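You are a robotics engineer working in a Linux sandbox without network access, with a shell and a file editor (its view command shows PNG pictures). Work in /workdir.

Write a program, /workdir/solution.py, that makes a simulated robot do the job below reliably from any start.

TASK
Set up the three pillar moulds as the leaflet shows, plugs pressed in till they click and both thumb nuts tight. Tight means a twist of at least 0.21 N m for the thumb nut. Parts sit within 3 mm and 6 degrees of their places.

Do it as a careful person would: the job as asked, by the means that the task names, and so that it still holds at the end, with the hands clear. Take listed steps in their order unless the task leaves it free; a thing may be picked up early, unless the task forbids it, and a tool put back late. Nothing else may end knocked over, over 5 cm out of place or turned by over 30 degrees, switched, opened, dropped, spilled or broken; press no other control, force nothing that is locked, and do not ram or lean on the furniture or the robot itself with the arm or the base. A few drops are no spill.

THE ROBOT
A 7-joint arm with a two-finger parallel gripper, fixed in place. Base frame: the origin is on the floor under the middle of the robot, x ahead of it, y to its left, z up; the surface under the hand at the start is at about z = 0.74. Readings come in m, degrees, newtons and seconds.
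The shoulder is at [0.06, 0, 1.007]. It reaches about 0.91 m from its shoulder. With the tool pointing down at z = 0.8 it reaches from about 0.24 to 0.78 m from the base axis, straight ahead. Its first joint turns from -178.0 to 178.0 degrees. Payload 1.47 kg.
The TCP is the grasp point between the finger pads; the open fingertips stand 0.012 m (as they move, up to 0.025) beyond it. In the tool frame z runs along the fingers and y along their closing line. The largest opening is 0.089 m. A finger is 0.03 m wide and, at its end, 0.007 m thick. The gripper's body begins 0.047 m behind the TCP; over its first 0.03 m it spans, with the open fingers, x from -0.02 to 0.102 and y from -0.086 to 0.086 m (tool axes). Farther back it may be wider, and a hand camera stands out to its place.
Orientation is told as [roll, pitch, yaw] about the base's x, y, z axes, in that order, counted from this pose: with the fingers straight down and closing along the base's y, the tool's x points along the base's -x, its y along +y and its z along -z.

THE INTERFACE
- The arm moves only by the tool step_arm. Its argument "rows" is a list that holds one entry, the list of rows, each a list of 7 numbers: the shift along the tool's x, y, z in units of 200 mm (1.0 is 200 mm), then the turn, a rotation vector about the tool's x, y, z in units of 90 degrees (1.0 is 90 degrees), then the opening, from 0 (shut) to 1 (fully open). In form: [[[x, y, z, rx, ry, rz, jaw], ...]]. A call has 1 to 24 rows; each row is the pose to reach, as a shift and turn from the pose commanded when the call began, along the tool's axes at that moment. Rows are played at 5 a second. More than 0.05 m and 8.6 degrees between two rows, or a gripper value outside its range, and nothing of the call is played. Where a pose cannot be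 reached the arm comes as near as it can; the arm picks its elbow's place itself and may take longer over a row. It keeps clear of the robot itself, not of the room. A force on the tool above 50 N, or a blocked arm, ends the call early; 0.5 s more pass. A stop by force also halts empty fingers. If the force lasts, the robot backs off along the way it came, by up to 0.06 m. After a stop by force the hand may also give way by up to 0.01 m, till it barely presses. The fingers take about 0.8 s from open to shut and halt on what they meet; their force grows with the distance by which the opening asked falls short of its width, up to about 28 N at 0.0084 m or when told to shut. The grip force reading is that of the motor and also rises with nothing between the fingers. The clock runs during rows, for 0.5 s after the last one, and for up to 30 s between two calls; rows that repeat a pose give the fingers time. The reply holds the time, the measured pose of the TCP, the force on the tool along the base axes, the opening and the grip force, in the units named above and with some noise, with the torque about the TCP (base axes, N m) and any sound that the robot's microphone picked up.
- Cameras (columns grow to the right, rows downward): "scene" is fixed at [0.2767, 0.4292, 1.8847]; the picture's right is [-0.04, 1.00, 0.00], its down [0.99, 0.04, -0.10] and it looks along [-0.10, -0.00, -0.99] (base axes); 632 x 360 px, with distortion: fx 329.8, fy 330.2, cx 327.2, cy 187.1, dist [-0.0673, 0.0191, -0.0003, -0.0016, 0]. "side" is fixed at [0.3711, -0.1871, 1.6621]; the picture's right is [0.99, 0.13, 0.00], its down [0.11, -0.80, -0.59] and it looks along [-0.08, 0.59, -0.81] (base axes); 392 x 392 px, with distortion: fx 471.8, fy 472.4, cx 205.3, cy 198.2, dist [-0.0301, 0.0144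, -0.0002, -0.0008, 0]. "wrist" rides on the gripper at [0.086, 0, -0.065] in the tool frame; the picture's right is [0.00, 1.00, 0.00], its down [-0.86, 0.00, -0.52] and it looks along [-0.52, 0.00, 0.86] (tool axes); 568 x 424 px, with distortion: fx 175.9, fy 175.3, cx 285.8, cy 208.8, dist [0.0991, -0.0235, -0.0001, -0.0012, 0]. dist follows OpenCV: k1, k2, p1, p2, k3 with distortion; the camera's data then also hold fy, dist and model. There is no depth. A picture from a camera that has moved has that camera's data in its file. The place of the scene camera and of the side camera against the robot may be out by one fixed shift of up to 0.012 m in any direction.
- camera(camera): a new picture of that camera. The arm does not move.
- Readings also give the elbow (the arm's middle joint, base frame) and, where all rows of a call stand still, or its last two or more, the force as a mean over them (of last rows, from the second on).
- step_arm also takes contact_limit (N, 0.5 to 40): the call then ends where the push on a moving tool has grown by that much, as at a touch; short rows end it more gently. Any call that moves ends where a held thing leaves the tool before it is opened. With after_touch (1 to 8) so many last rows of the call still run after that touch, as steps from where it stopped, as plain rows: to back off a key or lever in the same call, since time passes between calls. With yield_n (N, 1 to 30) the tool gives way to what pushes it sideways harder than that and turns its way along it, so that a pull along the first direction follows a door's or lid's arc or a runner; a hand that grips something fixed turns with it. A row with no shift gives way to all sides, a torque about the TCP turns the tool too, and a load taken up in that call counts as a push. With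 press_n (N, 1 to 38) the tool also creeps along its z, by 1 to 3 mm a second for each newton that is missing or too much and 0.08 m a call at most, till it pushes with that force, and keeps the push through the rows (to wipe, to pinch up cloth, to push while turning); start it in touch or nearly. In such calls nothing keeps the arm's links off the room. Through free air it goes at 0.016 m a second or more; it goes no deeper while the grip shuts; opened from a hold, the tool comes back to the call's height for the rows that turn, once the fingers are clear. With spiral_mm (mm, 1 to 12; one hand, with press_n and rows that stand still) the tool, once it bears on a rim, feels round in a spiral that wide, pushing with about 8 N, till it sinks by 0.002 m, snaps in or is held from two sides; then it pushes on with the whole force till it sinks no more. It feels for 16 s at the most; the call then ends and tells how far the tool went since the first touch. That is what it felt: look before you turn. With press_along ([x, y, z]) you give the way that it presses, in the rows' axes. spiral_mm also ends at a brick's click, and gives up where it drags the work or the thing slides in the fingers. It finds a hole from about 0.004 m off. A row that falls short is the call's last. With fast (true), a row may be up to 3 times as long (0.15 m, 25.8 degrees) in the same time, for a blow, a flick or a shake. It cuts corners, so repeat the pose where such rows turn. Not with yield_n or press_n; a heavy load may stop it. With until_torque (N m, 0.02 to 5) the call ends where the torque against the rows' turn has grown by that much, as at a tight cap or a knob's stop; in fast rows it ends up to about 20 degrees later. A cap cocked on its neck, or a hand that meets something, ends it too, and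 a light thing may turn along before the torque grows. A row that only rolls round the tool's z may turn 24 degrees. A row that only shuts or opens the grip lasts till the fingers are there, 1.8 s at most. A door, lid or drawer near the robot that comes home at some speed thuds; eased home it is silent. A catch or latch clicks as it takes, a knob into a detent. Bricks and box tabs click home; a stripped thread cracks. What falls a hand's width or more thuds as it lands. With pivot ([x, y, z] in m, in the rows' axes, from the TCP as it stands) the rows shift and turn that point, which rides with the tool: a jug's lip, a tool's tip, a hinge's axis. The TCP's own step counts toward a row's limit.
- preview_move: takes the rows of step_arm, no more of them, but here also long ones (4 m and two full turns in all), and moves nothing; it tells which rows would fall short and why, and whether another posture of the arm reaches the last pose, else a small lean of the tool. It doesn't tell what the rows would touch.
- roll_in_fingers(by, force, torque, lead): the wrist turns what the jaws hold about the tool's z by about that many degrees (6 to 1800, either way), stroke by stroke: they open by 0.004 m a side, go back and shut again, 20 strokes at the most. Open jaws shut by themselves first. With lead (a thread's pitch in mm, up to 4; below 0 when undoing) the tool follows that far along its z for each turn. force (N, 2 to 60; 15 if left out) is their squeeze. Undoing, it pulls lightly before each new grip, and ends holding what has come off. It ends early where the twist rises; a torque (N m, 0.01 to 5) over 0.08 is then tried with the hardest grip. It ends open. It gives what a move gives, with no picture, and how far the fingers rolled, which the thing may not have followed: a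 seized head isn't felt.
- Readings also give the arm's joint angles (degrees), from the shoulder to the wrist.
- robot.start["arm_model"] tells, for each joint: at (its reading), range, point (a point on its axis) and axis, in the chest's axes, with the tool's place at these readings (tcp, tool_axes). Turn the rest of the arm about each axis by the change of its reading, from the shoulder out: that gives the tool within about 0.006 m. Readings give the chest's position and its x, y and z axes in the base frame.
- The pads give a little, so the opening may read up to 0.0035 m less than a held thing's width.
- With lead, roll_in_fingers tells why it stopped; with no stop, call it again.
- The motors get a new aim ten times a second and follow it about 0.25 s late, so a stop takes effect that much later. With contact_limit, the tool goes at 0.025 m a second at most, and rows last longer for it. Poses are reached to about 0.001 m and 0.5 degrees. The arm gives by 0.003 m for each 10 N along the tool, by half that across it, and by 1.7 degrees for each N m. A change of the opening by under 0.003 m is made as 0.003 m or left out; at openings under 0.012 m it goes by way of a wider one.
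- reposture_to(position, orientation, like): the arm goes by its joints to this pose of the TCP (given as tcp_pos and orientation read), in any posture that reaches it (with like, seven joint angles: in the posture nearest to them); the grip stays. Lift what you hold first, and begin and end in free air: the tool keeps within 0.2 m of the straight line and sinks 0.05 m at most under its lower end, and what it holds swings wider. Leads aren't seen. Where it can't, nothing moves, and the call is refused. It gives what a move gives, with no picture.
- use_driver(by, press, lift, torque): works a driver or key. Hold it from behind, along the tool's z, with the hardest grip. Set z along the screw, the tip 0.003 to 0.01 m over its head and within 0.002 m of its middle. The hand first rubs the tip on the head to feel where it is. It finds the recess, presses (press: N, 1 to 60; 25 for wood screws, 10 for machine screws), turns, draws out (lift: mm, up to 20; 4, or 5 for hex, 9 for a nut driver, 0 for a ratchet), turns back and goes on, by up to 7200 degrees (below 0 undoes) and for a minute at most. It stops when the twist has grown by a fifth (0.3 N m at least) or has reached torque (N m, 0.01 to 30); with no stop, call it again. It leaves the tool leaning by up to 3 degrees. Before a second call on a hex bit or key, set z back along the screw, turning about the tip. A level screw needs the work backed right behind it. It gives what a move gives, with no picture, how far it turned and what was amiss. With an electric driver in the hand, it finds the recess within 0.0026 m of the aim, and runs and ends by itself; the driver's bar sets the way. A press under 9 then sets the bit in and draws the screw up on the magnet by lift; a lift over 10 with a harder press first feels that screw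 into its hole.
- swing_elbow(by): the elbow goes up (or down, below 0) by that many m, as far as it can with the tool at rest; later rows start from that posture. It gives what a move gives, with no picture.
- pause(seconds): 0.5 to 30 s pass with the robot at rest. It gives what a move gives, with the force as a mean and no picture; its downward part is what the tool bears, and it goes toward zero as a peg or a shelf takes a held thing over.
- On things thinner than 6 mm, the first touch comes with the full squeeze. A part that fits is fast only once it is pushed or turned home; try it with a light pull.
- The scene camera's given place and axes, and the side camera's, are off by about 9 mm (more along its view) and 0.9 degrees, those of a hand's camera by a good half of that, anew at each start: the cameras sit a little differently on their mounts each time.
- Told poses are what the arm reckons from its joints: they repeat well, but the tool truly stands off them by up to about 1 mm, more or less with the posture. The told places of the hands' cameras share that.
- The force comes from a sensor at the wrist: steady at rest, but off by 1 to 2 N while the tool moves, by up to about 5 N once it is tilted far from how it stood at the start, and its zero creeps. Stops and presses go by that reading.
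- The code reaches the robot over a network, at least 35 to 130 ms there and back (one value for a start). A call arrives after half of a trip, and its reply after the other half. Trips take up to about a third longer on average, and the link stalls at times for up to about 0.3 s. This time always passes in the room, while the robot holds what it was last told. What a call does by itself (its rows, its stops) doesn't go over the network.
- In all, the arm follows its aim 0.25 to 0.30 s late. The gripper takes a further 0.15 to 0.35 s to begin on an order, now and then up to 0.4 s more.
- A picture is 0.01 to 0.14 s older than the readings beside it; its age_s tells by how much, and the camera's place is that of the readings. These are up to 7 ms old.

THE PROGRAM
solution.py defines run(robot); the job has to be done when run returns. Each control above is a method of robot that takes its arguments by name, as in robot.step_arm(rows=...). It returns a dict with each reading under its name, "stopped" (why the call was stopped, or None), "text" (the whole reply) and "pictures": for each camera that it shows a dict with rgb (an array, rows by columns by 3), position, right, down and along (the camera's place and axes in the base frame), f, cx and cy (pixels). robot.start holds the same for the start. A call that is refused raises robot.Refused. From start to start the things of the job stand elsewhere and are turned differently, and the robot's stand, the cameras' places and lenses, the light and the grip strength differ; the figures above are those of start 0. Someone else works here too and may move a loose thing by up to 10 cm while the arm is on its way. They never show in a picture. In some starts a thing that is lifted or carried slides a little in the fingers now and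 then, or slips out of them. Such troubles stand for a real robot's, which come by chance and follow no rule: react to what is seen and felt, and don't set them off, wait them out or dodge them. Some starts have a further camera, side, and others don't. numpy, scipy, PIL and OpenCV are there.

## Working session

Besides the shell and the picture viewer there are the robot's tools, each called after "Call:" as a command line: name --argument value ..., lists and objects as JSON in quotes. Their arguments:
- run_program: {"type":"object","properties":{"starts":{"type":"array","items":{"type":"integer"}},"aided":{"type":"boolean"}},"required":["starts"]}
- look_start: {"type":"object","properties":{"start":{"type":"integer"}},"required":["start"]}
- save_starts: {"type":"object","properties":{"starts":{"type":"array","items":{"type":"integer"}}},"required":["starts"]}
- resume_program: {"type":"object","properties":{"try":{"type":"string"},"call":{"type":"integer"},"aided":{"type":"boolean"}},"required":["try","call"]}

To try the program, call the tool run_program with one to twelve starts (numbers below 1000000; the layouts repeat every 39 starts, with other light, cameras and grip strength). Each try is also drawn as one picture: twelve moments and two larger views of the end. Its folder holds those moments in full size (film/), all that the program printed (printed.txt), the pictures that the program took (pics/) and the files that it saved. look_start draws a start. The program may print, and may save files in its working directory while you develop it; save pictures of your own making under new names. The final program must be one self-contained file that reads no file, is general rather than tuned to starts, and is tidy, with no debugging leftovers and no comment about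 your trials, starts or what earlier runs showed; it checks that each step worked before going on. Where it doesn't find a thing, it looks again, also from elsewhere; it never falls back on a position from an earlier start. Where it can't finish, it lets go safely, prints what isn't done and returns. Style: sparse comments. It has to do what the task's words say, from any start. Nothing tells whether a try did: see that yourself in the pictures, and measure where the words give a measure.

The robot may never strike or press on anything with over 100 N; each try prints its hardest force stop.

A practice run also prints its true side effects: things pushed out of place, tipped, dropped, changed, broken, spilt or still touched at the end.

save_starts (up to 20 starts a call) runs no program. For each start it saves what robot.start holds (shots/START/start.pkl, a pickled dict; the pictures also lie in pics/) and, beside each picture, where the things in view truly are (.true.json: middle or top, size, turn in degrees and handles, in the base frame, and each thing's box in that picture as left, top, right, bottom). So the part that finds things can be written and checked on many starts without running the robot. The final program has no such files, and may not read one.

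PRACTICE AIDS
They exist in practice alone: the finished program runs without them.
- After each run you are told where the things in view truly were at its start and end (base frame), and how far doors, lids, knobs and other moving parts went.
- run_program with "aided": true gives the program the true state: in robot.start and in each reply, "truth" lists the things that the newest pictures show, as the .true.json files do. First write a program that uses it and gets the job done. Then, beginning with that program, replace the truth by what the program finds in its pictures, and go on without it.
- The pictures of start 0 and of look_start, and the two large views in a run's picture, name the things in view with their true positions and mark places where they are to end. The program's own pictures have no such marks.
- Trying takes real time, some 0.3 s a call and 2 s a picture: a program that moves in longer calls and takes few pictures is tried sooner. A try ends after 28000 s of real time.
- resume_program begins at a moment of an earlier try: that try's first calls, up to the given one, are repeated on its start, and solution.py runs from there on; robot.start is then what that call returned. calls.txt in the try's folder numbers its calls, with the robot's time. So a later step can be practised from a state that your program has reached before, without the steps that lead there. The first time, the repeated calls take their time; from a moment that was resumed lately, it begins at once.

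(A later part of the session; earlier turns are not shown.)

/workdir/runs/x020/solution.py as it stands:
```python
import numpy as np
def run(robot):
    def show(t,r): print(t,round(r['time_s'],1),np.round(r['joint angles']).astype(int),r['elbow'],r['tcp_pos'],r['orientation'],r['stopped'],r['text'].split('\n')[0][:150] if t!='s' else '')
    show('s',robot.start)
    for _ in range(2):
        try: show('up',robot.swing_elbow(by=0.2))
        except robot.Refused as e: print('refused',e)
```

Call:
run_program --starts '[259,260,261,262,263,264,265,266,267,268,269,270]'

```text
start 259: the program ran to its end; ended at 995 s after 329 calls; force stops 0; side effects: none; picture: runs/039_start259/film.png
truly, at the start (base frame, m): slim mould tube middle [0.466, 0.383, 0.78], turned -166.0 degrees; wick pin middle [0.623, 0.262, 0.806], turned 135.0 degrees; medium mould tube middle [0.233, 0.727, 0.78], turned -152.0 degrees; wick pin middle [0.651, 0.234, 0.806], turned 135.0 degrees; wide mould tube middle [0.152, 0.664, 0.78], turned -128.0 degrees; wick pin middle [0.679, 0.205, 0.806], turned 135.0 degrees; wick bar middle [0.403, 0.261, 0.747], turned 144.0 degrees; mould plug middle [0.224, 0.604, 0.752], turned -34.0 degrees; mould plug middle [0.303, 0.664, 0.752], turned 166.0 degrees; mould plug middle [0.197, 0.5, 0.752], turned -129.0 degrees; thumb nut middle [0.656, 0.12, 0.747], turned 131.0 degrees; thumb nut middle [0.612, 0.151, 0.747], turned -73.0 degrees; mould leaflet middle [0.491, 0.491, 0.89], turned -45.0 degrees
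truly, at the end (base frame, m): slim mould tube middle [0.332, 0.425, 0.805], turned -106.0 degrees; wick pin middle [0.375, 0.382, 0.819], turned 135.0 degrees; medium mould tube middle [0.374, 0.382, 0.805], turned -102.0 degrees; wick pin middle [0.331, 0.426, 0.819], turned 133.0 degrees; wide mould tube middle [0.422, 0.334, 0.805], turned -117.0 degrees; wick pin middle [0.422, 0.335, 0.819], turned 136.0 degrees; wick bar middle [0.379, 0.379, 0.852], turned -45.0 degrees; mould plug middle [0.332, 0.425, 0.765], turned 6.0 degrees; mould plug middle [0.375, 0.382, 0.765], turned 80.0 degrees; mould plug middle [0.422, 0.334, 0.765], turned -103.0 degrees; thumb nut middle [0.299, 0.457, 0.867], turned 54.0 degrees; thumb nut middle [0.458, 0.299, 0.866], turned -36.0 degrees; mould leaflet middle [0.491, 0.491, 0.89], turned -45.0 degrees
Done.

start 260: the program ran to its end; ended at 1093 s after 392 calls; force stops 0; side effects: none; picture: runs/039_start260/film.png
truly, at the start (base frame, m): slim mould tube middle [0.105, 0.628, 0.78], turned 121.0 degrees; wick pin middle [0.531, 0.181, 0.806], turned 143.0 degrees; medium mould tube middle [0.115, 0.491, 0.78], turned -123.0 degrees; wick pin middle [0.563, 0.157, 0.806], turned 143.0 degrees; wide mould tube middle [0.141, 0.723, 0.78], turned 137.0 degrees; wick pin middle [0.595, 0.133, 0.806], turned 143.0 degrees; wick bar middle [0.499, 0.095, 0.747], turned -47.0 degrees; mould plug middle [0.237, 0.64, 0.752], turned -1.0 degrees; mould plug middle [0.192, 0.574, 0.752], turned -99.0 degrees; mould plug middle [0.193, 0.383, 0.752], turned -95.0 degrees; thumb nut middle [0.738, 0.152, 0.747], turned 111.0 degrees; thumb nut middle [0.647, 0.171, 0.747], turned 78.0 degrees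; mould leaflet middle [0.469, 0.421, 0.89], turned -47.0 degrees
truly, at the end (base frame, m): slim mould tube middle [0.296, 0.39, 0.805], turned 141.0 degrees; wick pin middle [0.387, 0.299, 0.819], turned 145.0 degrees; medium mould tube middle [0.339, 0.347, 0.805], turned -158.0 degrees; wick pin middle [0.34, 0.346, 0.819], turned 145.0 degrees; wide mould tube middle [0.387, 0.299, 0.805], turned 157.0 degrees; wick pin middle [0.297, 0.39, 0.819], turned 145.0 degrees; wick bar middle [0.344, 0.343, 0.852], turned -45.0 degrees; mould plug middle [0.296, 0.39, 0.765], turned 20.0 degrees; mould plug middle [0.339, 0.346, 0.765], turned -124.0 degrees; mould plug middle [0.387, 0.299, 0.764], turned 116.0 degrees; thumb nut middle [0.422, 0.264, 0.866], turned -59.0 degrees; thumb nut middle [0.264, 0.422, 0.867], turned -12.0 degrees; mould leaflet middle [0.469, 0.421, 0.89], turned -47.0 degrees
Setback: the blue plug is not where it was.
Done.

start 261: the program ran to its end; ended at 1125 s after 433 calls; force stops 0; side effects: none; picture: runs/039_start261/film.png
truly, at the start (base frame, m): slim mould tube middle [0.185, 0.414, 0.78], turned -12.0 degrees; wick pin middle [0.417, 0.28, 0.806], turned 148.0 degrees; medium mould tube middle [0.2, 0.704, 0.78], turned -137.0 degrees; wick pin middle [0.451, 0.258, 0.806], turned 148.0 degrees; wide mould tube middle [0.017, 0.767, 0.78], turned -113.0 degrees; wick pin middle [0.485, 0.237, 0.806], turned 148.0 degrees; wick bar middle [0.461, 0.136, 0.747], turned -46.0 degrees; mould plug middle [0.065, 0.54, 0.752], turned 1.0 degrees; mould plug middle [0.12, 0.6, 0.752], turned -42.0 degrees; mould plug middle [0.085, 0.683, 0.752], turned -109.0 degrees; thumb nut middle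 [0.298, 0.299, 0.747], turned -99.0 degrees; thumb nut middle [0.525, 0.153, 0.747], turned 94.0 degrees; mould leaflet middle [0.371, 0.499, 0.89], turned -47.0 degrees
truly, at the end (base frame, m): slim mould tube middle [0.226, 0.461, 0.805], turned 13.0 degrees; wick pin middle [0.317, 0.369, 0.819], turned 149.0 degrees; medium mould tube middle [0.269, 0.418, 0.805], turned -147.0 degrees; wick pin middle [0.27, 0.417, 0.819], turned 144.0 degrees; wide mould tube middle [0.316, 0.37, 0.805], turned -59.0 degrees; wick pin middle [0.226, 0.46, 0.819], turned 145.0 degrees; wick bar middle [0.273, 0.413, 0.852], turned -45.0 degrees; mould plug middle [0.226, 0.46, 0.765], turned 11.0 degrees; mould plug middle [0.269, 0.417, 0.765], turned -42.0 degrees; mould plug middle [0.316, 0.37, 0.764], turned 138.0 degrees; thumb nut middle [0.351, 0.334, 0.866], turned 136.0 degrees; thumb nut middle [0.193, 0.493, 0.867], turned -121.0 degrees; mould leaflet middle [0.371, 0.499, 0.89], turned -47.0 degrees
Done.

start 262: the program ran to its end; ended at 936 s after 307 calls; force stops 0; side effects: none; picture: runs/039_start262/film.png
truly, at the start (base frame, m): slim mould tube middle [0.488, -0.167, 0.78], turned -175.0 degrees; wick pin middle [0.476, -0.282, 0.806], turned 67.0 degrees; medium mould tube middle [0.379, 0.328, 0.78], turned -177.0 degrees; wick pin middle [0.461, -0.319, 0.806], turned 67.0 degrees; wide mould tube middle [0.464, 0.324, 0.78], turned -23.0 degrees; wick pin middle [0.445, -0.356, 0.806], turned 67.0 degrees; wick bar middle [0.363, -0.155, 0.747], turned 88.0 degrees; mould plug middle [0.405, 0.159, 0.752], turned -177.0 degrees; mould plug middle [0.473, 0.157, 0.752], turned -132.0 degrees; mould plug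 middle [0.384, 0.435, 0.752], turned -135.0 degrees; thumb nut middle [0.568, -0.326, 0.747], turned -79.0 degrees; thumb nut middle [0.477, -0.456, 0.747], turned 73.0 degrees; pin block middle [0.462, -0.318, 0.76], turned -113.0 degrees; corner post middle [0.3, -0.705, 0.81], turned -90.0 degrees
truly, at the end (base frame, m): slim mould tube middle [0.435, 0.017, 0.805], turned 126.0 degrees; wick pin middle [0.435, -0.111, 0.819], turned 63.0 degrees; medium mould tube middle [0.436, -0.045, 0.805], turned 134.0 degrees; wick pin middle [0.436, -0.044, 0.819], turned 70.0 degrees; wide mould tube middle [0.436, -0.112, 0.805], turned -12.0 degrees; wick pin middle [0.435, 0.016, 0.819], turned 63.0 degrees; wick bar middle [0.436, -0.05, 0.852], turned -90.0 degrees; mould plug middle [0.435, 0.016, 0.765], turned -121.0 degrees; mould plug middle [0.435, -0.045, 0.765], turned -169.0 degrees; mould plug middle [0.435, -0.112, 0.765], turned 98.0 degrees; thumb nut middle [0.435, -0.162, 0.866], turned -11.0 degrees; thumb nut middle [0.435, 0.062, 0.867], turned -14.0 degrees; mould leaflet middle [0.594, -0.035, 0.89], turned -90.0 degrees
truly, parts that move: brown carton back top flap turns from 90 (shut) to 0 (open) degrees: 0 at the start, 0 to 0 on the way, 0 at the end
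Done.

start 263: the program ran to its end; ended at 517 s after 258 calls; force stops 0; side effects: none; picture: runs/039_start263/film.png
truly, at the start (base frame, m): slim mould tube middle [0.235, 0.375, 0.78], turned -32.0 degrees; wick pin middle [0.447, 0.275, 0.806], turned 139.0 degrees; medium mould tube middle [0.029, 0.694, 0.78], turned -113.0 degrees; wick pin middle [0.478, 0.249, 0.806], turned 139.0 degrees; wide mould tube middle [0.111, 0.763, 0.78], turned -18.0 degrees; wick pin middle [0.508, 0.222, 0.806], turned 139.0 degrees; wick bar middle [0.409, 0.184, 0.747], turned -45.0 degrees; mould plug middle [0.14, 0.44, 0.752], turned -48.0 degrees; mould plug middle [0.061, 0.549, 0.752], turned 30.0 degrees; mould plug middle [0.088, 0.638, 0.752], turned 48.0 degrees; thumb nut middle [0.581, 0.188, 0.747], turned -83.0 degrees; thumb nut middle [0.362, 0.403, 0.747], turned 36.0 degrees
truly, at the end (base frame, m): slim mould tube middle [0.235, 0.375, 0.78], turned -32.0 degrees; wick pin middle [0.447, 0.275, 0.806], turned 139.0 degrees; medium mould tube middle [0.029, 0.694, 0.78], turned -113.0 degrees; wick pin middle [0.478, 0.249, 0.806], turned 139.0 degrees; wide mould tube middle [0.111, 0.763, 0.78], turned -18.0 degrees; wick pin middle [0.508, 0.222, 0.806], turned 139.0 degrees; wick bar middle [0.409, 0.184, 0.747], turned -45.0 degrees; mould plug middle [0.14, 0.44, 0.752], turned -48.0 degrees; mould plug middle [0.061, 0.549, 0.752], turned 30.0 degrees; mould plug middle [0.088, 0.638, 0.752], turned 48.0 degrees; thumb nut middle [0.581, 0.188, 0.747], turned -83.0 degrees; thumb nut middle [0.362, 0.403, 0.747], turned 36.0 degrees; mould leaflet middle [0.351, 0.54, 0.89], turned -46.0 degrees; pin block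 middle [0.478, 0.25, 0.76], turned -41.0 degrees
Setback: the nut is not where it was.
Setback: the nut is not where it was.
Setback: the nut is not where it was.
Setback: the nut is not where it was.
Setback: the nut is not where it was.
Setback: the nut is not where it was.
Setback: the nut is not where it was.
Setback: the nut is not where it was.
Setback: the nut is not where it was.
Setback: the nut is not where it was.
Not done: yellow plug not fitted, red plug not fitted, blue plug not fitted, wide tube not fitted, medium tube not fitted, slim tube not fitted, bar not fitted, nut not fitted, nut not fitted, pin not fitted, pin not fitted, pin not fitted, nuts not tight.

start 264: the program ran to its end; ended at 1002 s after 357 calls; force stops 0; side effects: none; picture: runs/039_start264/film.png
truly, at the start (base frame, m): slim mould tube middle [0.269, 0.379, 0.78], turned 124.0 degrees; wick pin middle [0.521, 0.155, 0.806], turned 128.0 degrees; medium mould tube middle [0.316, 0.681, 0.78], turned -44.0 degrees; wick pin middle [0.546, 0.124, 0.806], turned 128.0 degrees; wide mould tube middle [0.084, 0.65, 0.78], turned -100.0 degrees; wick pin middle [0.571, 0.092, 0.806], turned 128.0 degrees; wick bar middle [0.694, 0.035, 0.747], turned 66.0 degrees; mould plug middle [0.17, 0.5, 0.752], turned -163.0 degrees; mould plug middle [0.181, 0.698, 0.752], turned 41.0 degrees; mould plug middle [0.233, 0.563, 0.752], turned -138.0 degrees; thumb nut middle [0.56, 0.278, 0.747], turned 40.0 degrees; thumb nut middle [0.713, 0.194, 0.747], turned -140.0 degrees; mould leaflet middle [0.491, 0.491, 0.89], turned -45.0 degrees
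truly, at the end (base frame, m): slim mould tube middle [0.332, 0.425, 0.805], turned 169.0 degrees; wick pin middle [0.423, 0.334, 0.819], turned 126.0 degrees; medium mould tube middle [0.375, 0.382, 0.805], turned -69.0 degrees; wick pin middle [0.375, 0.381, 0.819], turned 126.0 degrees; wide mould tube middle [0.422, 0.335, 0.805], turned -101.0 degrees; wick pin middle [0.333, 0.425, 0.819], turned 127.0 degrees; wick bar middle [0.379, 0.378, 0.852], turned -45.0 degrees; mould plug middle [0.332, 0.425, 0.765], turned -89.0 degrees; mould plug middle [0.375, 0.382, 0.765], turned 53.0 degrees; mould plug middle [0.422, 0.334, 0.764], turned 120.0 degrees; thumb nut middle [0.299, 0.457, 0.867], turned 177.0 degrees; thumb nut middle [0.458, 0.299, 0.866], turned -61.0 degrees; mould leaflet middle [0.491, 0.491, 0.89], turned -45.0 degrees
Done.

start 265: the program ran to its end; ended at 1122 s after 378 calls; force stops 0; side effects: none; picture: runs/039_start265/film.png
truly, at the start (base frame, m): slim mould tube middle [0.411, 0.463, 0.78], turned -150.0 degrees; wick pin middle [0.569, -0.113, 0.806], turned 56.0 degrees; medium mould tube middle [0.55, 0.258, 0.78], turned 160.0 degrees; wick pin middle [0.546, -0.146, 0.806], turned 56.0 degrees; wide mould tube middle [0.566, 0.425, 0.78], turned -168.0 degrees; wick pin middle [0.524, -0.18, 0.806], turned 56.0 degrees; wick bar middle [0.443, -0.104, 0.747], turned -81.0 degrees; mould plug middle [0.418, 0.333, 0.752], turned 179.0 degrees; mould plug middle [0.464, 0.54, 0.752], turned 48.0 degrees; mould plug middle [0.605, 0.525, 0.752], turned 176.0 degrees; thumb nut middle [0.589, -0.259, 0.747], turned -142.0 degrees; thumb nut middle [0.559, 0.1, 0.747], turned 112.0 degrees
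truly, at the end (base frame, m): slim mould tube middle [0.485, 0.216, 0.805], turned -155.0 degrees; wick pin middle [0.486, 0.216, 0.819], turned 66.0 degrees; medium mould tube middle [0.485, 0.155, 0.805], turned 100.0 degrees; wick pin middle [0.485, 0.087, 0.819], turned 58.0 degrees; wide mould tube middle [0.485, 0.088, 0.805], turned -149.0 degrees; wick pin middle [0.485, 0.155, 0.819], turned 78.0 degrees; wick bar middle [0.485, 0.149, 0.852], turned -90.0 degrees; mould plug middle [0.485, 0.216, 0.765], turned -144.0 degrees; mould plug middle [0.485, 0.155, 0.765], turned 13.0 degrees; mould plug middle [0.485, 0.088, 0.764], turned 76.0 degrees; thumb nut middle [0.485, 0.262, 0.867], turned 20.0 degrees; thumb nut middle [0.485, 0.038, 0.866], turned 7.0 degrees; mould leaflet middle [0.645, 0.15, 0.89], turned -90.0 degrees
Setback: stopped in row 16: the held thing left the tool; the commanded pose is now the measured one.
Done.

start 266: the program ran to its end; ended at 1035 s after 397 calls; force stops 0; side effects: none; picture: runs/039_start266/film.png
truly, at the start (base frame, m): slim mould tube middle [0.409, 0.224, 0.78], turned -102.0 degrees; wick pin middle [0.592, 0.235, 0.806], turned 140.0 degrees; medium mould tube middle [0.287, 0.677, 0.78], turned 114.0 degrees; wick pin middle [0.623, 0.209, 0.806], turned 140.0 degrees; wide mould tube middle [0.226, 0.621, 0.78], turned -8.0 degrees; wick pin middle [0.653, 0.183, 0.806], turned 140.0 degrees; wick bar middle [0.705, 0.041, 0.747], turned 132.0 degrees; mould plug middle [0.14, 0.659, 0.752], turned -169.0 degrees; mould plug middle [0.2, 0.486, 0.752], turned -99.0 degrees; mould plug middle [0.251, 0.395, 0.752], turned 71.0 degrees; thumb nut middle [0.728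, 0.109, 0.747], turned -81.0 degrees; thumb nut middle [0.766, 0.189, 0.747], turned 42.0 degrees; pin block middle [0.623, 0.211, 0.76], turned -40.0 degrees
truly, at the end (base frame, m): slim mould tube middle [0.366, 0.39, 0.805], turned -52.0 degrees; wick pin middle [0.458, 0.298, 0.819], turned 145.0 degrees; medium mould tube middle [0.41, 0.346, 0.805], turned 50.0 degrees; wick pin middle [0.411, 0.346, 0.819], turned 149.0 degrees; wide mould tube middle [0.458, 0.299, 0.805], turned 8.0 degrees; wick pin middle [0.368, 0.39, 0.819], turned 133.0 degrees; wick bar middle [0.414, 0.343, 0.852], turned -45.0 degrees; mould plug middle [0.367, 0.39, 0.765], turned -133.0 degrees; mould plug middle [0.41, 0.346, 0.765], turned -128.0 degrees; mould plug middle [0.458, 0.299, 0.765], turned -18.0 degrees; thumb nut middle [0.334, 0.422, 0.867], turned 150.0 degrees; thumb nut middle [0.493, 0.264, 0.866], turned -65.0 degrees
Done.

start 267: the program ran to its end; ended at 994 s after 351 calls; force stops 0; side effects: none; picture: runs/039_start267/film.png
truly, at the start (base frame, m): slim mould tube middle [0.252, 0.347, 0.78], turned 41.0 degrees; wick pin middle [0.387, 0.327, 0.806], turned 156.0 degrees; medium mould tube middle [0.139, 0.75, 0.78], turned -159.0 degrees; wick pin middle [0.424, 0.31, 0.806], turned 156.0 degrees; wide mould tube middle [-0.018, 0.756, 0.78], turned 89.0 degrees; wick pin middle [0.46, 0.294, 0.806], turned 156.0 degrees; wick bar middle [0.424, 0.15, 0.747], turned -44.0 degrees; mould plug middle [0.196, 0.575, 0.752], turned 144.0 degrees; mould plug middle [0.099, 0.607, 0.752], turned 42.0 degrees; mould plug middle [0.156, 0.429, 0.752], turned -147.0 degrees; thumb nut middle [0.526, 0.161,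 0.747], turned 54.0 degrees; thumb nut middle [0.632, 0.224, 0.747], turned -152.0 degrees; pin block middle [0.424, 0.311, 0.76], turned -24.0 degrees; corner post middle [0.605, -0.11, 0.81], turned -45.0 degrees
truly, at the end (base frame, m): slim mould tube middle [0.19, 0.496, 0.805], turned 75.0 degrees; wick pin middle [0.191, 0.496, 0.819], turned 178.0 degrees; medium mould tube middle [0.234, 0.452, 0.805], turned 131.0 degrees; wick pin middle [0.281, 0.404, 0.819], turned 155.0 degrees; wide mould tube middle [0.28, 0.405, 0.805], turned 148.0 degrees; wick pin middle [0.234, 0.454, 0.819], turned 161.0 degrees; wick bar middle [0.237, 0.449, 0.852], turned -45.0 degrees; mould plug middle [0.19, 0.496, 0.765], turned 69.0 degrees; mould plug middle [0.233, 0.453, 0.765], turned 26.0 degrees; mould plug middle [0.281, 0.405, 0.765], turned 89.0 degrees; thumb nut middle [0.158, 0.528, 0.867], turned -51.0 degrees; thumb nut middle [0.316, 0.37, 0.866], turned -63.0 degrees; mould leaflet middle [0.348, 0.551, 0.89], turned -45.0 degrees
Done.

start 268: the program ran to its end; ended at 942 s after 320 calls; force stops 0; side effects: none; picture: runs/039_start268/film.png
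truly, at the start (base frame, m): slim mould tube middle [0.023, 0.609, 0.78], turned -125.0 degrees; wick pin middle [0.397, 0.253, 0.806], turned 143.0 degrees; medium mould tube middle [0.101, 0.52, 0.78], turned -56.0 degrees; wick pin middle [0.429, 0.229, 0.806], turned 143.0 degrees; wide mould tube middle [0.139, 0.603, 0.78], turned -125.0 degrees; wick pin middle [0.46, 0.205, 0.806], turned 143.0 degrees; wick bar middle [0.43, 0.098, 0.747], turned 131.0 degrees; mould plug middle [0.137, 0.382, 0.752], turned 137.0 degrees; mould plug middle [-0.062, 0.649, 0.752], turned -12.0 degrees; mould plug middle [0.245, 0.261, 0.752], turned 80.0 degrees; thumb nut middle [0.501, 0.159, 0.747], turned -163.0 degrees; thumb nut middle [0.553, 0.212, 0.747], turned -112.0 degrees; mould leaflet middle [0.373, 0.444, 0.89], turned -49.0 degrees
truly, at the end (base frame, m): slim mould tube middle [0.19, 0.425, 0.805], turned -114.0 degrees; wick pin middle [0.281, 0.334, 0.819], turned 144.0 degrees; medium mould tube middle [0.233, 0.382, 0.805], turned -76.0 degrees; wick pin middle [0.233, 0.382, 0.819], turned 144.0 degrees; wide mould tube middle [0.281, 0.335, 0.805], turned -129.0 degrees; wick pin middle [0.191, 0.425, 0.819], turned 144.0 degrees; wick bar middle [0.237, 0.379, 0.852], turned -45.0 degrees; mould plug middle [0.19, 0.425, 0.765], turned -148.0 degrees; mould plug middle [0.233, 0.382, 0.765], turned -45.0 degrees; mould plug middle [0.281, 0.334, 0.765], turned 0.0 degrees; thumb nut middle [0.316, 0.299, 0.866], turned 121.0 degrees; thumb nut middle [0.158, 0.457, 0.867], turned 172.0 degrees; mould leaflet middle [0.373, 0.444, 0.89], turned -49.0 degrees
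Done.

start 269: the program ran to its end; ended at 1926 s after 692 calls; force stops 0; side effects: none; picture: runs/039_start269/film.png
truly, at the start (base frame, m): slim mould tube middle [0.539, 0.496, 0.78], turned 144.0 degrees; wick pin middle [0.632, -0.085, 0.806], turned 81.0 degrees; medium mould tube middle [0.567, 0.319, 0.78], turned 73.0 degrees; wick pin middle [0.625, -0.124, 0.806], turned 81.0 degrees; wide mould tube middle [0.582, 0.421, 0.78], turned -79.0 degrees; wick pin middle [0.618, -0.164, 0.806], turned 81.0 degrees; wick bar middle [0.514, -0.216, 0.747], turned 84.0 degrees; mould plug middle [0.756, 0.463, 0.752], turned 85.0 degrees; mould plug middle [0.648, 0.162, 0.752], turned -1.0 degrees; mould plug middle [0.682, 0.525, 0.752], turned -85.0 degrees; thumb nut middle [0.76, -0.163, 0.747], turned 179.0 degrees; thumb nut middle [0.682, -0.284, 0.747], turned 41.0 degrees
truly, at the end (base frame, m): slim mould tube middle [0.585, 0.166, 0.805], turned 161.0 degrees; wick pin middle [0.584, 0.038, 0.819], turned 77.0 degrees; medium mould tube middle [0.585, 0.105, 0.805], turned 52.0 degrees; wick pin middle [0.585, 0.105, 0.819], turned 81.0 degrees; wide mould tube middle [0.585, 0.038, 0.805], turned -70.0 degrees; wick pin middle [0.586, 0.167, 0.819], turned 77.0 degrees; wick bar middle [0.585, 0.101, 0.852], turned -90.0 degrees; mould plug middle [0.585, 0.166, 0.765], turned 42.0 degrees; mould plug middle [0.585, 0.105, 0.765], turned -135.0 degrees; mould plug middle [0.585, 0.038, 0.765], turned -75.0 degrees; thumb nut middle [0.585, 0.212, 0.867], turned -92.0 degrees; thumb nut middle [0.585, -0.012, 0.866], turned 22.0 degrees
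Setback: the red plug is not where it was.
Setback: the slim tube does not go home.
Setback: stopped in row 24: the held thing left the tool; the commanded pose is now the measured one.
Setback: stopped in row 24: the held thing left the tool; the commanded pose is now the measured one.
Setback: stopped in row 15: the held thing left the tool; the commanded pose is now the measured one.
Setback: stopped in row 20: the held thing left the tool; the commanded pose is now the measured one.
Done.

start 270: the program ran to its end; ended at 925 s after 304 calls; force stops 0; side effects: none; picture: runs/039_start270/film.png
truly, at the start (base frame, m): slim mould tube middle [0.326, 0.37, 0.78], turned -119.0 degrees; wick pin middle [0.476, 0.18, 0.806], turned 146.0 degrees; medium mould tube middle [0.151, 0.383, 0.78], turned -130.0 degrees; wick pin middle [0.51, 0.158, 0.806], turned 146.0 degrees; wide mould tube middle [-0.087, 0.626, 0.78], turned -51.0 degrees; wick pin middle [0.543, 0.136, 0.806], turned 146.0 degrees; wick bar middle [0.435, 0.077, 0.747], turned -39.0 degrees; mould plug middle [-0.012, 0.53, 0.752], turned 64.0 degrees; mould plug middle [0.056, 0.573, 0.752], turned 162.0 degrees; mould plug middle [0.092, 0.465, 0.752], turned 133.0 degrees; thumb nut middle [0.574, 0.036, 0.747], turned 165.0 degrees; thumb nut middle [0.563, 0.219, 0.747], turned -142.0 degrees; mould leaflet middle [0.388, 0.43, 0.89], turned -45.0 degrees; pin block middle [0.509, 0.159, 0.76], turned -34.0 degrees
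truly, at the end (base frame, m): slim mould tube middle [0.226, 0.39, 0.805], turned -180.0 degrees; wick pin middle [0.316, 0.299, 0.819], turned 143.0 degrees; medium mould tube middle [0.268, 0.347, 0.805], turned -145.0 degrees; wick pin middle [0.269, 0.346, 0.819], turned 144.0 degrees; wide mould tube middle [0.316, 0.299, 0.805], turned -61.0 degrees; wick pin middle [0.226, 0.39, 0.819], turned 143.0 degrees; wick bar middle [0.273, 0.343, 0.852], turned -45.0 degrees; mould plug middle [0.226, 0.39, 0.765], turned 99.0 degrees; mould plug middle [0.269, 0.346, 0.765], turned 139.0 degrees; mould plug middle [0.316, 0.299, 0.765], turned -3.0 degrees; thumb nut middle [0.193, 0.422, 0.867], turned 87.0 degrees; thumb nut middle [0.351, 0.264, 0.866], turned 131.0 degrees; mould leaflet middle [0.388, 0.43, 0.89], turned -45.0 degrees
Done.
```

View /workdir/runs/039_start263/film.png

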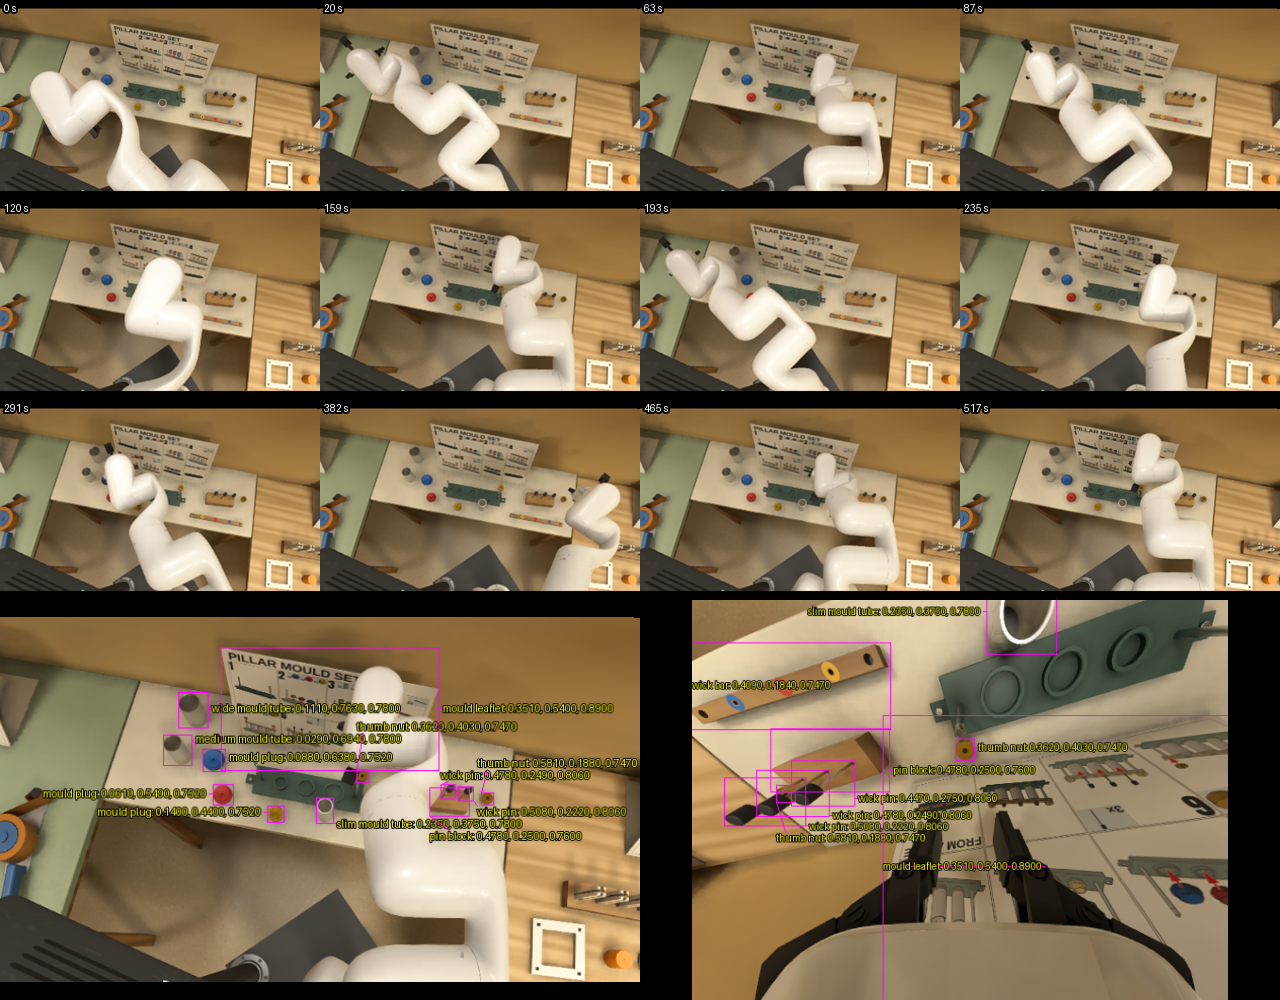

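```bash
cd /workdir && sed -n 420,900p solution.py
```

```text
    for radius, *ends in stack:
        a, b = ((eye + rays * (z - eye[2]) / (rays[:, 2:] + 1e-9))[:, :2] for z in ends)
        nearest = np.clip(dot(a, a - b) / (norm(a - b) ** 2 + 1e-9), 0, 1)
        only(outline, norm(a + nearest[:, None] * (b - a)) > radius)
    return outline


def find_edges(view, outline, reach):
    """The strongest edge across each point of an outline: pixels, normals and contrasts."""
    points, along, outward, tint = np.split(outline, 4, axis=1)
    pixels = view.project(points)
    tangent = unit(view.project(points + 0.1 * along) - pixels)
    normal = tangent[:, ::-1] * [1, -1]
    normal *= np.sign(((view.project(points + 0.1 * outward) - pixels) * normal).sum(1))[:, None]
    steps = np.arange(-reach - 1, reach + 1.01, 0.25)
    rays = pixels[:, None] + steps[:, None] * normal[:, None]
    rgb = sum(view.sample(rays + side * tangent[:, None]) for side in (-0.7, 0, 0.7)) / 3
    profile = (rgb * tint[:, None]).sum(2)
    drop, steps = profile[:, :-6] - profile[:, 6:], steps[3:-3]
    drop = np.where((tint > 0).all(1)[:, None], abs(drop), drop)
    best = drop.argmax(1)
    inner = np.clip(best, 1, len(steps) - 2)
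    before, peak, after = (drop[np.arange(len(points)), inner + k] for k in (-1, 0, 1))
    offset = steps[inner] + 0.125 * np.clip((before - after) / (before - 2 * peak + after - 1e-9), -2, 2)
    usable = tint.any(1) & (view.sample(rays, view.free).min(1) > 0.99)
    return pixels + offset[:, None] * normal, normal, np.where(usable, peak * (best == inner), np.nan)


def fit_outline(views, start, outline, reaches, hold=0.01):
    """Fits the values so that outline(values, view) lies on edges in all the views.

    hold ties them to the start. Returns them and the share of the outline that lies on edges.
    """
    values = np.array(start, float)
    hold = hold * np.ones(len(values))
    for reach in reaches:
        edges = [find_edges(view, outline(values, view), reach) for view in views]

        def misfit(trial):
            return np.concatenate([
                ((view.project(outline(trial, view)[:, :3]) - pixels) * normal).sum(1)[contrast > 0.025]
                for view, (pixels, normal, contrast) in zip(views, edges)])

        error = misfit(values)
        slope = np.stack([(misfit(values + step) - error) / 0.02 for step in 0.02 * np.eye(len(values))], 1)
        change = np.zeros(len(values))
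        for _ in range(8):
            weighted = slope.T / (1 + ((error + slope @ change) / max(0.5, reach / 5)) ** 2)
            change = -np.linalg.solve(weighted @ slope + np.diag(hold ** 2),
                                      weighted @ error + hold ** 2 * (values - start))
        values = values + change
    seen = sum(np.isfinite(contrast).sum() for _, _, contrast in edges)
    return values, (abs(misfit(values)) < 1.2).sum() / max(seen, 12)


# ---------------------------------------------------------------- the base and the camera's mount

BASE_HALF = (130.0, 35.0)
BASE_TOP = 12.0
SOCKET_X = (-66.0, -5.0, 62.0)
SOCKET_BORE = (13.2, 17.2, 21.2)
SOCKET_TOP = 19.0
POST_X = (-112.0, 112.0)
POST_TOP = 128.0
POST_RADIUS = 4.0


def spot_base(views):
    """The dark green base on the white table: how well it shows, and its frame."""
    grid = plane_grid(np.arange(-400, 1000, 4), np.arange(-900, 900, 4), BASE_TOP)
    green = 0
    for view in views:
        rgb, seen = view.locate(Frame(TABLE_Z * UP, 0.0)).colours(grid)
        rgb = cv2.GaussianBlur(rgb, (0, 0), 0.8) + 0.01
        rgb /= cv2.dilate(cv2.blur(rgb, (3, 3)), np.ones((25, 25)))
        redness, yellowness = chroma(rgb)
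        green += seen * ramp(-redness, 0.02, 0.045) * ramp(abs(yellowness), 0.06, 0.04) * ramp(rgb[..., 1], 0.8, 0.7)

    def match(yaw):
        off = beside(plane_grid(*[4 * np.arange(-42, 43)] * 2, 0), (0, 0, yaw, *BASE_HALF, 0, 0))
        plate, border = off < 0, (off > 10) & (off < 30)
        score = smooth(green, plate / plate.sum() - border / border.sum())
        origin = grid[np.unravel_index(score.argmax(), score.shape)] + (TABLE_Z - BASE_TOP) * UP
        return score.max(), Frame(origin, wrap(yaw + 180 * (heading(yaw + 90) @ origin < 0)))

    _, frame = best_fit(map(match, range(0, 180, 10)))
    return best_fit(map(match, frame.yaw + np.arange(-6, 7)))


def plate_outline(eye):
    """The base plate's outer edge as seen from about eye."""
    x, y = BASE_HALF
    parts = []
    for side in (-1, 1):
        z = 0 if eye[1] * side > y else BASE_TOP
        parts.append(segment([4 - x, side * y, z], [x - 4, side * y, z], [0, side, 0], count=40))
        z = 0 if eye[0] * side > x else BASE_TOP
        parts += [segment([side * x, half * 16, z], [side * x, half * (y - 2), z], [side, 0, 0], count=6)
                  for half in (-1, 1)]
    return np.vstack(parts)


def fittings_outline(view):
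    """The sockets' bores and the tops of the posts."""
    parts = [far_side(view.position, circle([x, 0, SOCKET_TOP], bore)) for x, bore in zip(SOCKET_X, SOCKET_BORE)]
    for x in POST_X:
        top = np.array([x, 0, POST_TOP])
        post = np.vstack([flanks(view.position, top - 50 * UP, top - 2 * UP, POST_RADIUS),
                          far_side(view.position, circle(top, POST_RADIUS, count=24))])
        parts.append(only(post, norm((view.position - top)[:2]) > 50))
    return np.vstack(parts)


def calibrate(views, frame):
    """The base's frame, the hand camera's mount and the fit's quality, from views of the base."""
    plates = {view: plate_outline(view.locate(frame).position) for view in views}

    def framed(values):
        return Frame(frame.origin + [values[6], values[7], 0], frame.yaw + values[8] / 10)

    def plate(values, view):
        return plates[view.locate(framed(values), values[:6])]

    def whole(values, view):
        return np.vstack([plate(values, view), fittings_outline(view)])

    values, _ = fit_outline(views, np.zeros(9), plate, (20, 14, 9, 6, 4))
    values, share = fit_outline(views, values, whole, (3, 2, 2))
    return framed(values), values[:6], share


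# ---------------------------------------------------------------- the things on the table

COLOURS = ("yellow", "red", "blue")
TAN = np.array([0, 0, -1.0])
TINTS = np.array([[0, 1.0, -1.0], [1.0, -1.0, 0], [-1.0, 0, 1.0]])
PLUG_FOOT, PLUG_FLANGE, PLUG_HOLE, PLUG_HEIGHT = 8.2, 13.3, 15.5, 24.3
TUBE_HEIGHT, TUBE_WALL = 80.0, 2.7
BAR_HEIGHT, BAR_TOP = 14.0, 119.0
NUT_COLLAR, NUT_RADIUS, NUT_HEIGHT = 4.0, 13.6, 15.2
PIN_LENGTH, PIN_HEAD, PIN_RADIUS, PIN_FOOT = 117.0, 19.0, 7.5, 8.0
BLOCK_HEIGHT = 40.0
BOXES = {"bar": (125.0, 9.0), "block": (65.0, 25.0)}      # half length, half width
LEAFLET_HALF, LEAFLET_HEIGHT, LEAFLET_LEAN = 210.0, 300.0, 0.17
RESTS = {"plug": (113, 53, 180, 0, 155, 25), "tube": (90, 0, 65),      # leans on the table, then propped on the base
         "nut": (90, 180, 0, 150, 30), "pin": (86.5, 78, 95, 104)}


@dataclass(eq=False)
class Part:
    kind: str
    size: int = 0
    at: np.ndarray = None       # the middle of its foot
    yaw: float = 0.0
    lean: float = 0.0           # how far it is tipped over, with its foot towards yaw
    seated: bool = False

    def __str__(self):
        which = {"plug": COLOURS, "tube": ("slim", "medium", "wide")}.get(self.kind)
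        return f"{which[self.size]} {self.kind}" if which else self.kind

    @property
    def stack(self):
        """Its shape as cylinders (radius, bottom, top), from the foot up."""
        more = 4.0 * self.size
        return {"plug": [(12.7 + more, 0, PLUG_FOOT), (18.8 + more, PLUG_FOOT, PLUG_FLANGE),
                         (14.1 + more, PLUG_FLANGE, PLUG_HEIGHT)],
                "tube": [(18 + more, 0, TUBE_HEIGHT)],
                "bar": [(BOXES["bar"][1], 0, BAR_HEIGHT)],
                "block": [(BOXES["block"][1], 0, BLOCK_HEIGHT)],
                "nut": [(7.5, 0, NUT_COLLAR), (NUT_RADIUS, NUT_COLLAR, NUT_HEIGHT)],
                "pin": [(1.3, 0, PIN_LENGTH - PIN_HEAD), (PIN_RADIUS, PIN_LENGTH - PIN_HEAD, PIN_LENGTH)]}[self.kind]

    @property
    def tipped(self):
        return abs(self.lean) > 30

    @property
    def round(self):
        """Whether it looks the same from all sides."""
        return self.kind not in BOXES and self.lean % 180 == 0

    @property
    def radius(self):
        return max(self.stack)[0]

    @property
    def height(self):
        return self.stack[-1][2]

    @property
    def width(self):
        """How wide it is in the fingers."""
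        return 2 * (self.radius if self.tipped else self.stack[-1][0])

    @property
    def axes(self):
        return tool_axes([0, 0, 0, self.yaw, self.lean]) * [1, -1, -1]

    @property
    def waist(self):
        """The middle of its widest piece."""
        return self.at + np.mean(max(self.stack)[1:]) * self.axes[:, 2]

    @property
    def points(self):
        if self.kind in BOXES:
            ends = np.outer(BOXES[self.kind], [-1, 1]).ravel()
            return self.at + block_points((*ends, 0), (*ends, self.height), 8) @ self.axes.T
        rings = [radius * heading(np.arange(0, 360, 30.0)) + z * UP
                 for radius, low, high in self.stack for z in np.linspace(low, high, int((high - low) / 25) + 2)]
        return self.at + np.vstack(rings) @ self.axes.T

    @property
    def prism(self):
        """The room it takes: x, y, yaw, half length, half width, rounding, top."""
        if not self.lean:
            extent = (*BOXES[self.kind], 0) if self.kind in BOXES else (0, 0, self.radius)
            return (*self.at[:2], self.yaw, *extent, self.at[2] + self.height)
        points = self.points @ spin(self.yaw)
        low, high = points.min(0), points.max(0)
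        return (*(spin(self.yaw) @ (low + high) / 2)[:2], self.yaw, *(high - low)[:2] / 2, 0, high[2])

    @property
    def top(self):
        return self.prism[6]

    def placed(self, waist, yaw, lean):
        part = replace(self, at=np.zeros(3), yaw=yaw, lean=lean)
        return replace(part, at=waist - part.waist)

    def resting(self, place, yaw, lean, floor=0.0):
        """The part on a level floor, with its waist over that place."""
        part = self.placed(place, yaw, lean)
        return replace(part, at=part.at + (floor - part.points[:, 2].min()) * UP)

    def outline(self, view):
        axes, tipped = self.axes, self.tipped
        eye, top = (view.position - self.at) @ axes, self.height * UP

        def bores(radius, count):
            return [only(circle(z * UP, radius, count=count), facing > 20)
                    for z, facing in ((0, -eye[2]), (self.height, eye[2] - self.height))]

        if self.kind == "bar":
            lines = ([circle(top + [x, 0, 0], 8.7, tint, 16) for x, tint in zip(SOCKET_X, TINTS)]
                     + [circle(top + [x, 0, 0], 4.6, DARK, 16) for x in POST_X])
        elif self.kind == "tube":
            outside = silhouette(eye, self.stack, [SHINY if tipped else DARK])
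            lines = bores(self.radius - TUBE_WALL, 48) + [only(outside, tipped | (outside[:, 2] == self.height))]
        elif self.kind == "pin":
            lines = [silhouette(eye, self.stack, [SHINY * (tipped or self.at[2] > BAR_TOP), DARK])]
        elif self.kind == "nut":
            lines = [silhouette(eye, self.stack, [TINTS[0]] * 2)] + bores(3.9, 24)
        else:
            hole = circle(PLUG_HOLE * UP, 2.0, count=20)
            lines = [silhouette(eye, self.stack, [TINTS[self.size]] * 3), only(hole, unit(eye)[2] > 0.6)]
        outline = np.vstack(lines)
        outline[:, :9] = (outline[:, :9].reshape(-1, 3) @ axes.T).reshape(-1, 9)
        outline[:, :3] += self.at
        return outline


def beside(points, prism):
    """How far points are from an upright prism, seen from above."""
    x, y, yaw, length, width, rounding, _ = prism
    flat = abs((points[..., :2] - [x, y]) @ spin(yaw)[:2, :2]) - [length, width]
    return norm(np.maximum(flat, 0)) + np.minimum(flat.max(-1), 0) - rounding


@dataclass
class Leaflet:
    at: np.ndarray              # the middle of its front foot edge
    yaw: float

    @property
    def prism(self):
        return (*(self.at + 48 * heading(self.yaw + 90))[:2], self.yaw, LEAFLET_HALF + 22, 48, 0, LEAFLET_HEIGHT)

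    def face(self, xs, zs):
        x, z = np.meshgrid(xs, zs)
        return self.at + np.stack([x, z * LEAFLET_LEAN, z], -1) @ spin(self.yaw).T

    def local(self, points):
        """Along its foot, in front of its leaning face, and up."""
        x, y, z = np.moveaxis((points - self.at) @ spin(self.yaw), -1, 0)
        return x, (z * LEAFLET_LEAN - y) / np.hypot(1, LEAFLET_LEAN), z

    def distance(self, points):
        x, ahead, z = self.local(points)
        gaps = np.stack([ahead, abs(x) - LEAFLET_HALF, z - LEAFLET_HEIGHT], -1)
        return norm(np.maximum(gaps, 0)) + np.minimum(gaps.max(-1), 0)

    def covers(self, eye, points):
        (eye_x, near, _), (x, far, _) = self.local(eye), self.local(points)
        across = eye_x + (x - eye_x) * near / np.maximum(near - far, 1e-6)
        return (far < 4) & (np.minimum(abs(across), abs(x)) < LEAFLET_HALF + 2)


def find_leaflet(views):
    """Its face is the plane on which the views agree; its sides show against the tan wall."""
    def agreement(guess):
        face = Leaflet(np.array([0, guess[0], 0]), guess[1]).face(np.arange(-120, 121, 3), np.arange(15, 200, 3))
        prints = []
        for view in near:
            rgb, seen = view.colours(face)
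            grey = np.log(rgb.mean(-1) + 0.1)
            detail = np.clip(grey - cv2.GaussianBlur(grey, (0, 0), 4), -0.15, 0.15)
            prints.append(detail * cv2.erode(np.float32(seen), np.ones((5, 5))))
        return (sum(prints) ** 2 - sum(one ** 2 for one in prints)).sum()

    near = [view for view in views if abs(view.position[0]) < 200]
    y, yaw = max(itertools.product(range(50, 170, 5), range(-15, 16, 3)), key=agreement)
    y, yaw = max(itertools.product(range(y - 4, y + 5), range(yaw - 2, yaw + 3)), key=agreement)
    leaflet = Leaflet(np.array([0.0, y, 0.0]), yaw)
    xs = np.arange(-450, 451)
    face = leaflet.face(xs, np.arange(130, 230, 3))
    step = np.r_[np.ones(25), -np.ones(25)]
    score = np.zeros(len(xs))
    for view in views:
        rgb, seen = view.colours(face)
        tan = ramp(chroma(rgb)[1], 0.02, 0.08)
        score += (smooth(tan, step[None]) * (smooth(seen, abs(step)[None]) > 49.5)).sum(0)
    width = int(2 * LEAFLET_HALF)
    middle = xs[np.argmax(score[:-width] - score[width:])] + LEAFLET_HALF
    return Leaflet(leaflet.at + middle * heading(yaw), yaw)


def find_table(views, leaflet):
    """The white table's left, right, front and back edges; the wall rises from the last."""
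    def outline(values, view):
        left, right, front, back = values
        edges = np.vstack([segment([left, -90, 0], [left, 180, 0], [1, 0, 0], count=16),
                           segment([right, -90, 0], [right, 180, 0], [-1, 0, 0], TAN, 16),
                           segment([-460, front, 0], [460, front, 0], [0, 1, 0], count=40),
                           segment([-460, back, 0], [460, back, 0], [0, -1, 0], TAN, 60)])
        return only(edges, ~leaflet.covers(view.position, edges[:, :3]))

    left, right, front, back = fit_outline(views, [-485, 485, -115, 205], outline, (20, 10, 4, 2))[0]
    return np.array([min(left, -right), max(right, -left), front, back])


def chroma(rgb):
    """Red against green, and green against blue."""
    total = rgb.sum(-1) + 0.05
    return (rgb[..., 0] - rgb[..., 1]) / total, (rgb[..., 1] - rgb[..., 2]) / total


def ramp(value, low, high):
    return np.clip((value - low) / (high - low), 0, 1)


def looks(colour, rgb):
    """How much each pixel has this colour, from 0 to 1."""
    redness, yellowness = chroma(rgb)
    if colour == "yellow":
        return ramp(yellowness, 0.11, 0.16) * ramp(yellowness - redness, 0.0, 0.05)
    if colour == "brass":
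        return np.maximum(looks("yellow", rgb), ramp(rgb.mean(-1), 1.03, 1.13))
    if colour == "red":
        return ramp(redness - yellowness, 0.08, 0.16)
    if colour == "blue":
        return ramp(-yellowness, 0.06, 0.11)
    return ramp(rgb.mean(-1), 0.6, 0.45) * ramp(abs(redness), 0.07, 0.045) * ramp(abs(yellowness + 0.01), 0.09, 0.06)


def ring_kernel(inner, outer, step):
    half = int(outer / step) + 1
    offsets = plane_grid(*[step * np.arange(-half, half + 1)] * 2, 0)
    weight = ramp(norm(offsets), inner - step / 2, inner + step / 2) * ramp(norm(offsets), outer + step / 2, outer - step / 2)
    return np.float32(weight / weight.sum()), np.float32(unit(offsets))


def smooth(image, kernel):
    return cv2.filter2D(np.float32(image), -1, kernel, borderType=cv2.BORDER_CONSTANT)


def blob(colour, radius, gap):
    """Scores a patch of one colour with other colours round it."""
    def score(rgb, seen, step):
        mask = looks(colour, rgb) * seen
        disc, ring = ring_kernel(-9, radius - 1, step)[0], ring_kernel(radius + gap, radius + gap + 5, step)[0]
        support = smooth(seen, disc)
        return smooth(mask, disc) / (support + 0.01) - smooth(mask, ring) / (smooth(seen, ring) + 0.01), support
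    return score


def rim(radius):
    """Scores a grey ring that is darker inside."""
    def score(rgb, seen, step):
        grey = np.log(rgb.mean(-1) + 0.1)
        slope = np.stack([cv2.Sobel(grey, -1, *order) / 8 / step for order in ((1, 0), (0, 1))], -1)
        slope *= (seen / np.hypot(norm(slope), 0.03))[..., None]
        ring, outward = ring_kernel(radius - TUBE_WALL - 1, radius - TUBE_WALL + 0.5, step)
        rise = sum(smooth(slope[..., k], ring * outward[..., k]) for k in (0, 1))
        redness, yellowness = chroma(rgb)
        tinted = np.maximum(ramp(abs(redness), 0.03, 0.06), ramp(abs(yellowness), 0.05, 0.1)) * seen
        support = smooth(seen, ring)
        return (rise - smooth(tinted, ring_kernel(radius - TUBE_WALL + 0.5, radius - 0.5, step)[0])) / (support + 0.01), support
    return score


def streak(part):
    """Scores the long edges and highlights of a lying tube, with its ends."""
    def score(rgb, seen, step):
        grey = np.log(rgb.mean(-1) + 0.1)
        slope = np.stack([cv2.Sobel(grey, -1, *order) / 8 / step for order in ((1, 0), (0, 1))], -1)
        slope *= (cv2.erode(np.float32(seen), np.ones((3, 3))) / np.hypot(norm(slope), 0.015))[..., None]
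        along, over = abs(np.moveaxis(slope @ spin(part.yaw)[:2, :2], -1, 0))
        x, y = abs(np.moveaxis(plane_grid(*[step * np.arange(-28, 29)] * 2, 0) @ spin(part.yaw)[:, :2], -1, 0))
        body, ends, beyond = (np.float32(zone / zone.sum()) for zone in (
            (x < 35) & (y < part.radius + 3), (abs(x - 40) < 4) & (y < part.radius - 3), (abs(x - 50) < 4) & (y < part.radius)))
        stripes = over - along
        return smooth(stripes, body) + (smooth(along, ends) - smooth(np.maximum(stripes, 0), beyond)) / 2, smooth(seen, body)
    return score


def score_map(views, leaflet, grid, score):
    """A score over a level grid, averaged over the views; steep ones count most."""
    total = weights = np.zeros(grid.shape[:2])
    for view in views:
        rgb, seen = view.colours(grid)
        value, support = score(rgb, seen & ~leaflet.covers(view.position, grid), grid[0, 1, 0] - grid[0, 0, 0])
        weight = ramp(support, 0.5, 0.9) * unit(view.position - grid)[..., 2] ** 4
        total, weights = total + weight * value, weights + weight
    return total / (weights + 0.02)


def around(place, reach):
    return np.add.outer(place[:2], [-reach, reach]).ravel()


def spot(part, views, leaflet, area, others=()):
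    """The likeliest place of a part within (x0, x1, y0, y1), apart from the others: score, part."""
    def grid_at(z, step=2.0, margin=32):
        return plane_grid(np.arange(area[0] - margin, area[1] + margin, step),
                          np.arange(area[2] - margin, area[3] + margin, step), part.at[2] + z)

    if part.kind == "bar":
        grid = grid_at(BAR_HEIGHT, margin=90)
        yellow, score, blue = (score_map(views, leaflet, grid, blob(colour, 8, 3)) for colour in COLOURS)
    else:
        grid, scorer = {
            "plug": lambda: (grid_at(PLUG_FLANGE), blob(COLOURS[part.size], part.radius, 4)),
            "tube": lambda: (grid_at(TUBE_HEIGHT, 1.0), rim(part.radius)),
            "nut": lambda: (grid_at(NUT_HEIGHT - 5), blob("brass", NUT_RADIUS, 2)),
            "pin": lambda: (grid_at(PIN_LENGTH - PIN_HEAD / 2), blob("black", PIN_RADIUS, 6)),
        }[part.kind]()
        score = score_map(views, leaflet, grid, scorer)
    x, y = grid[..., 0], grid[..., 1]
    score[(x < area[0]) | (x > area[1]) | (y < area[2]) | (y > area[3])] = -1
    for other in others:
        score[beside(grid, other.prism) < part.radius - 4] = -1
    if part.kind != "bar":
        best = np.unravel_index(score.argmax(), score.shape)
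        return score[best], replace(part, at=np.array([x[best], y[best], part.at[2]]))

    cells = np.column_stack(np.unravel_index(np.argsort(-score, axis=None)[:60], score.shape))
    yaws = np.arange(-180, 180, 1.0)
    total = score[tuple(cells.T)][:, None]
    for marks, offset in ((yellow, SOCKET_X[0]), (blue, SOCKET_X[2])):
        there = np.float32(cells[:, None, ::-1] + heading(yaws)[:, :2] * (offset - SOCKET_X[1]) / 2)
        total = total + cv2.remap(np.float32(marks), there[..., 0], there[..., 1], cv2.INTER_LINEAR)
    cell, turn = np.unravel_index(total.argmax(), total.shape)
    at = grid[tuple(cells[cell])] - SOCKET_X[1] * heading(yaws[turn]) - BAR_HEIGHT * UP
    return total.max() / 3, replace(part, at=at, yaw=yaws[turn])


def spot_tipped(part, views, leaflet, area, others):
    """The likeliest place of a part that may lie any way up, apart from these prisms."""
    grid = plane_grid(np.arange(area[0] - 60, area[1] + 60, 2.0), np.arange(area[2] - 60, area[3] + 60, 2.0), part.radius)
    if part.kind == "tube":
        scorers = [streak(replace(part, yaw=yaw)) for yaw in range(0, 180, 15)]
    else:
        colour = {"plug": COLOURS[part.size], "nut": "brass", "pin": "black"}[part.kind]
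        scorers = [blob(colour, min(0.8 * part.radius + 1, 14), part.radius - 2)]
    score = np.max([score_map(views, leaflet, grid, scorer) for scorer in scorers], 0)
    x, y = grid[..., 0], grid[..., 1]
    score[(x < area[0]) | (x > area[1]) | (y < area[2]) | (y > area[3])] = -1
    for prism in others:
        score[beside(grid, prism) < 4] = -1
```

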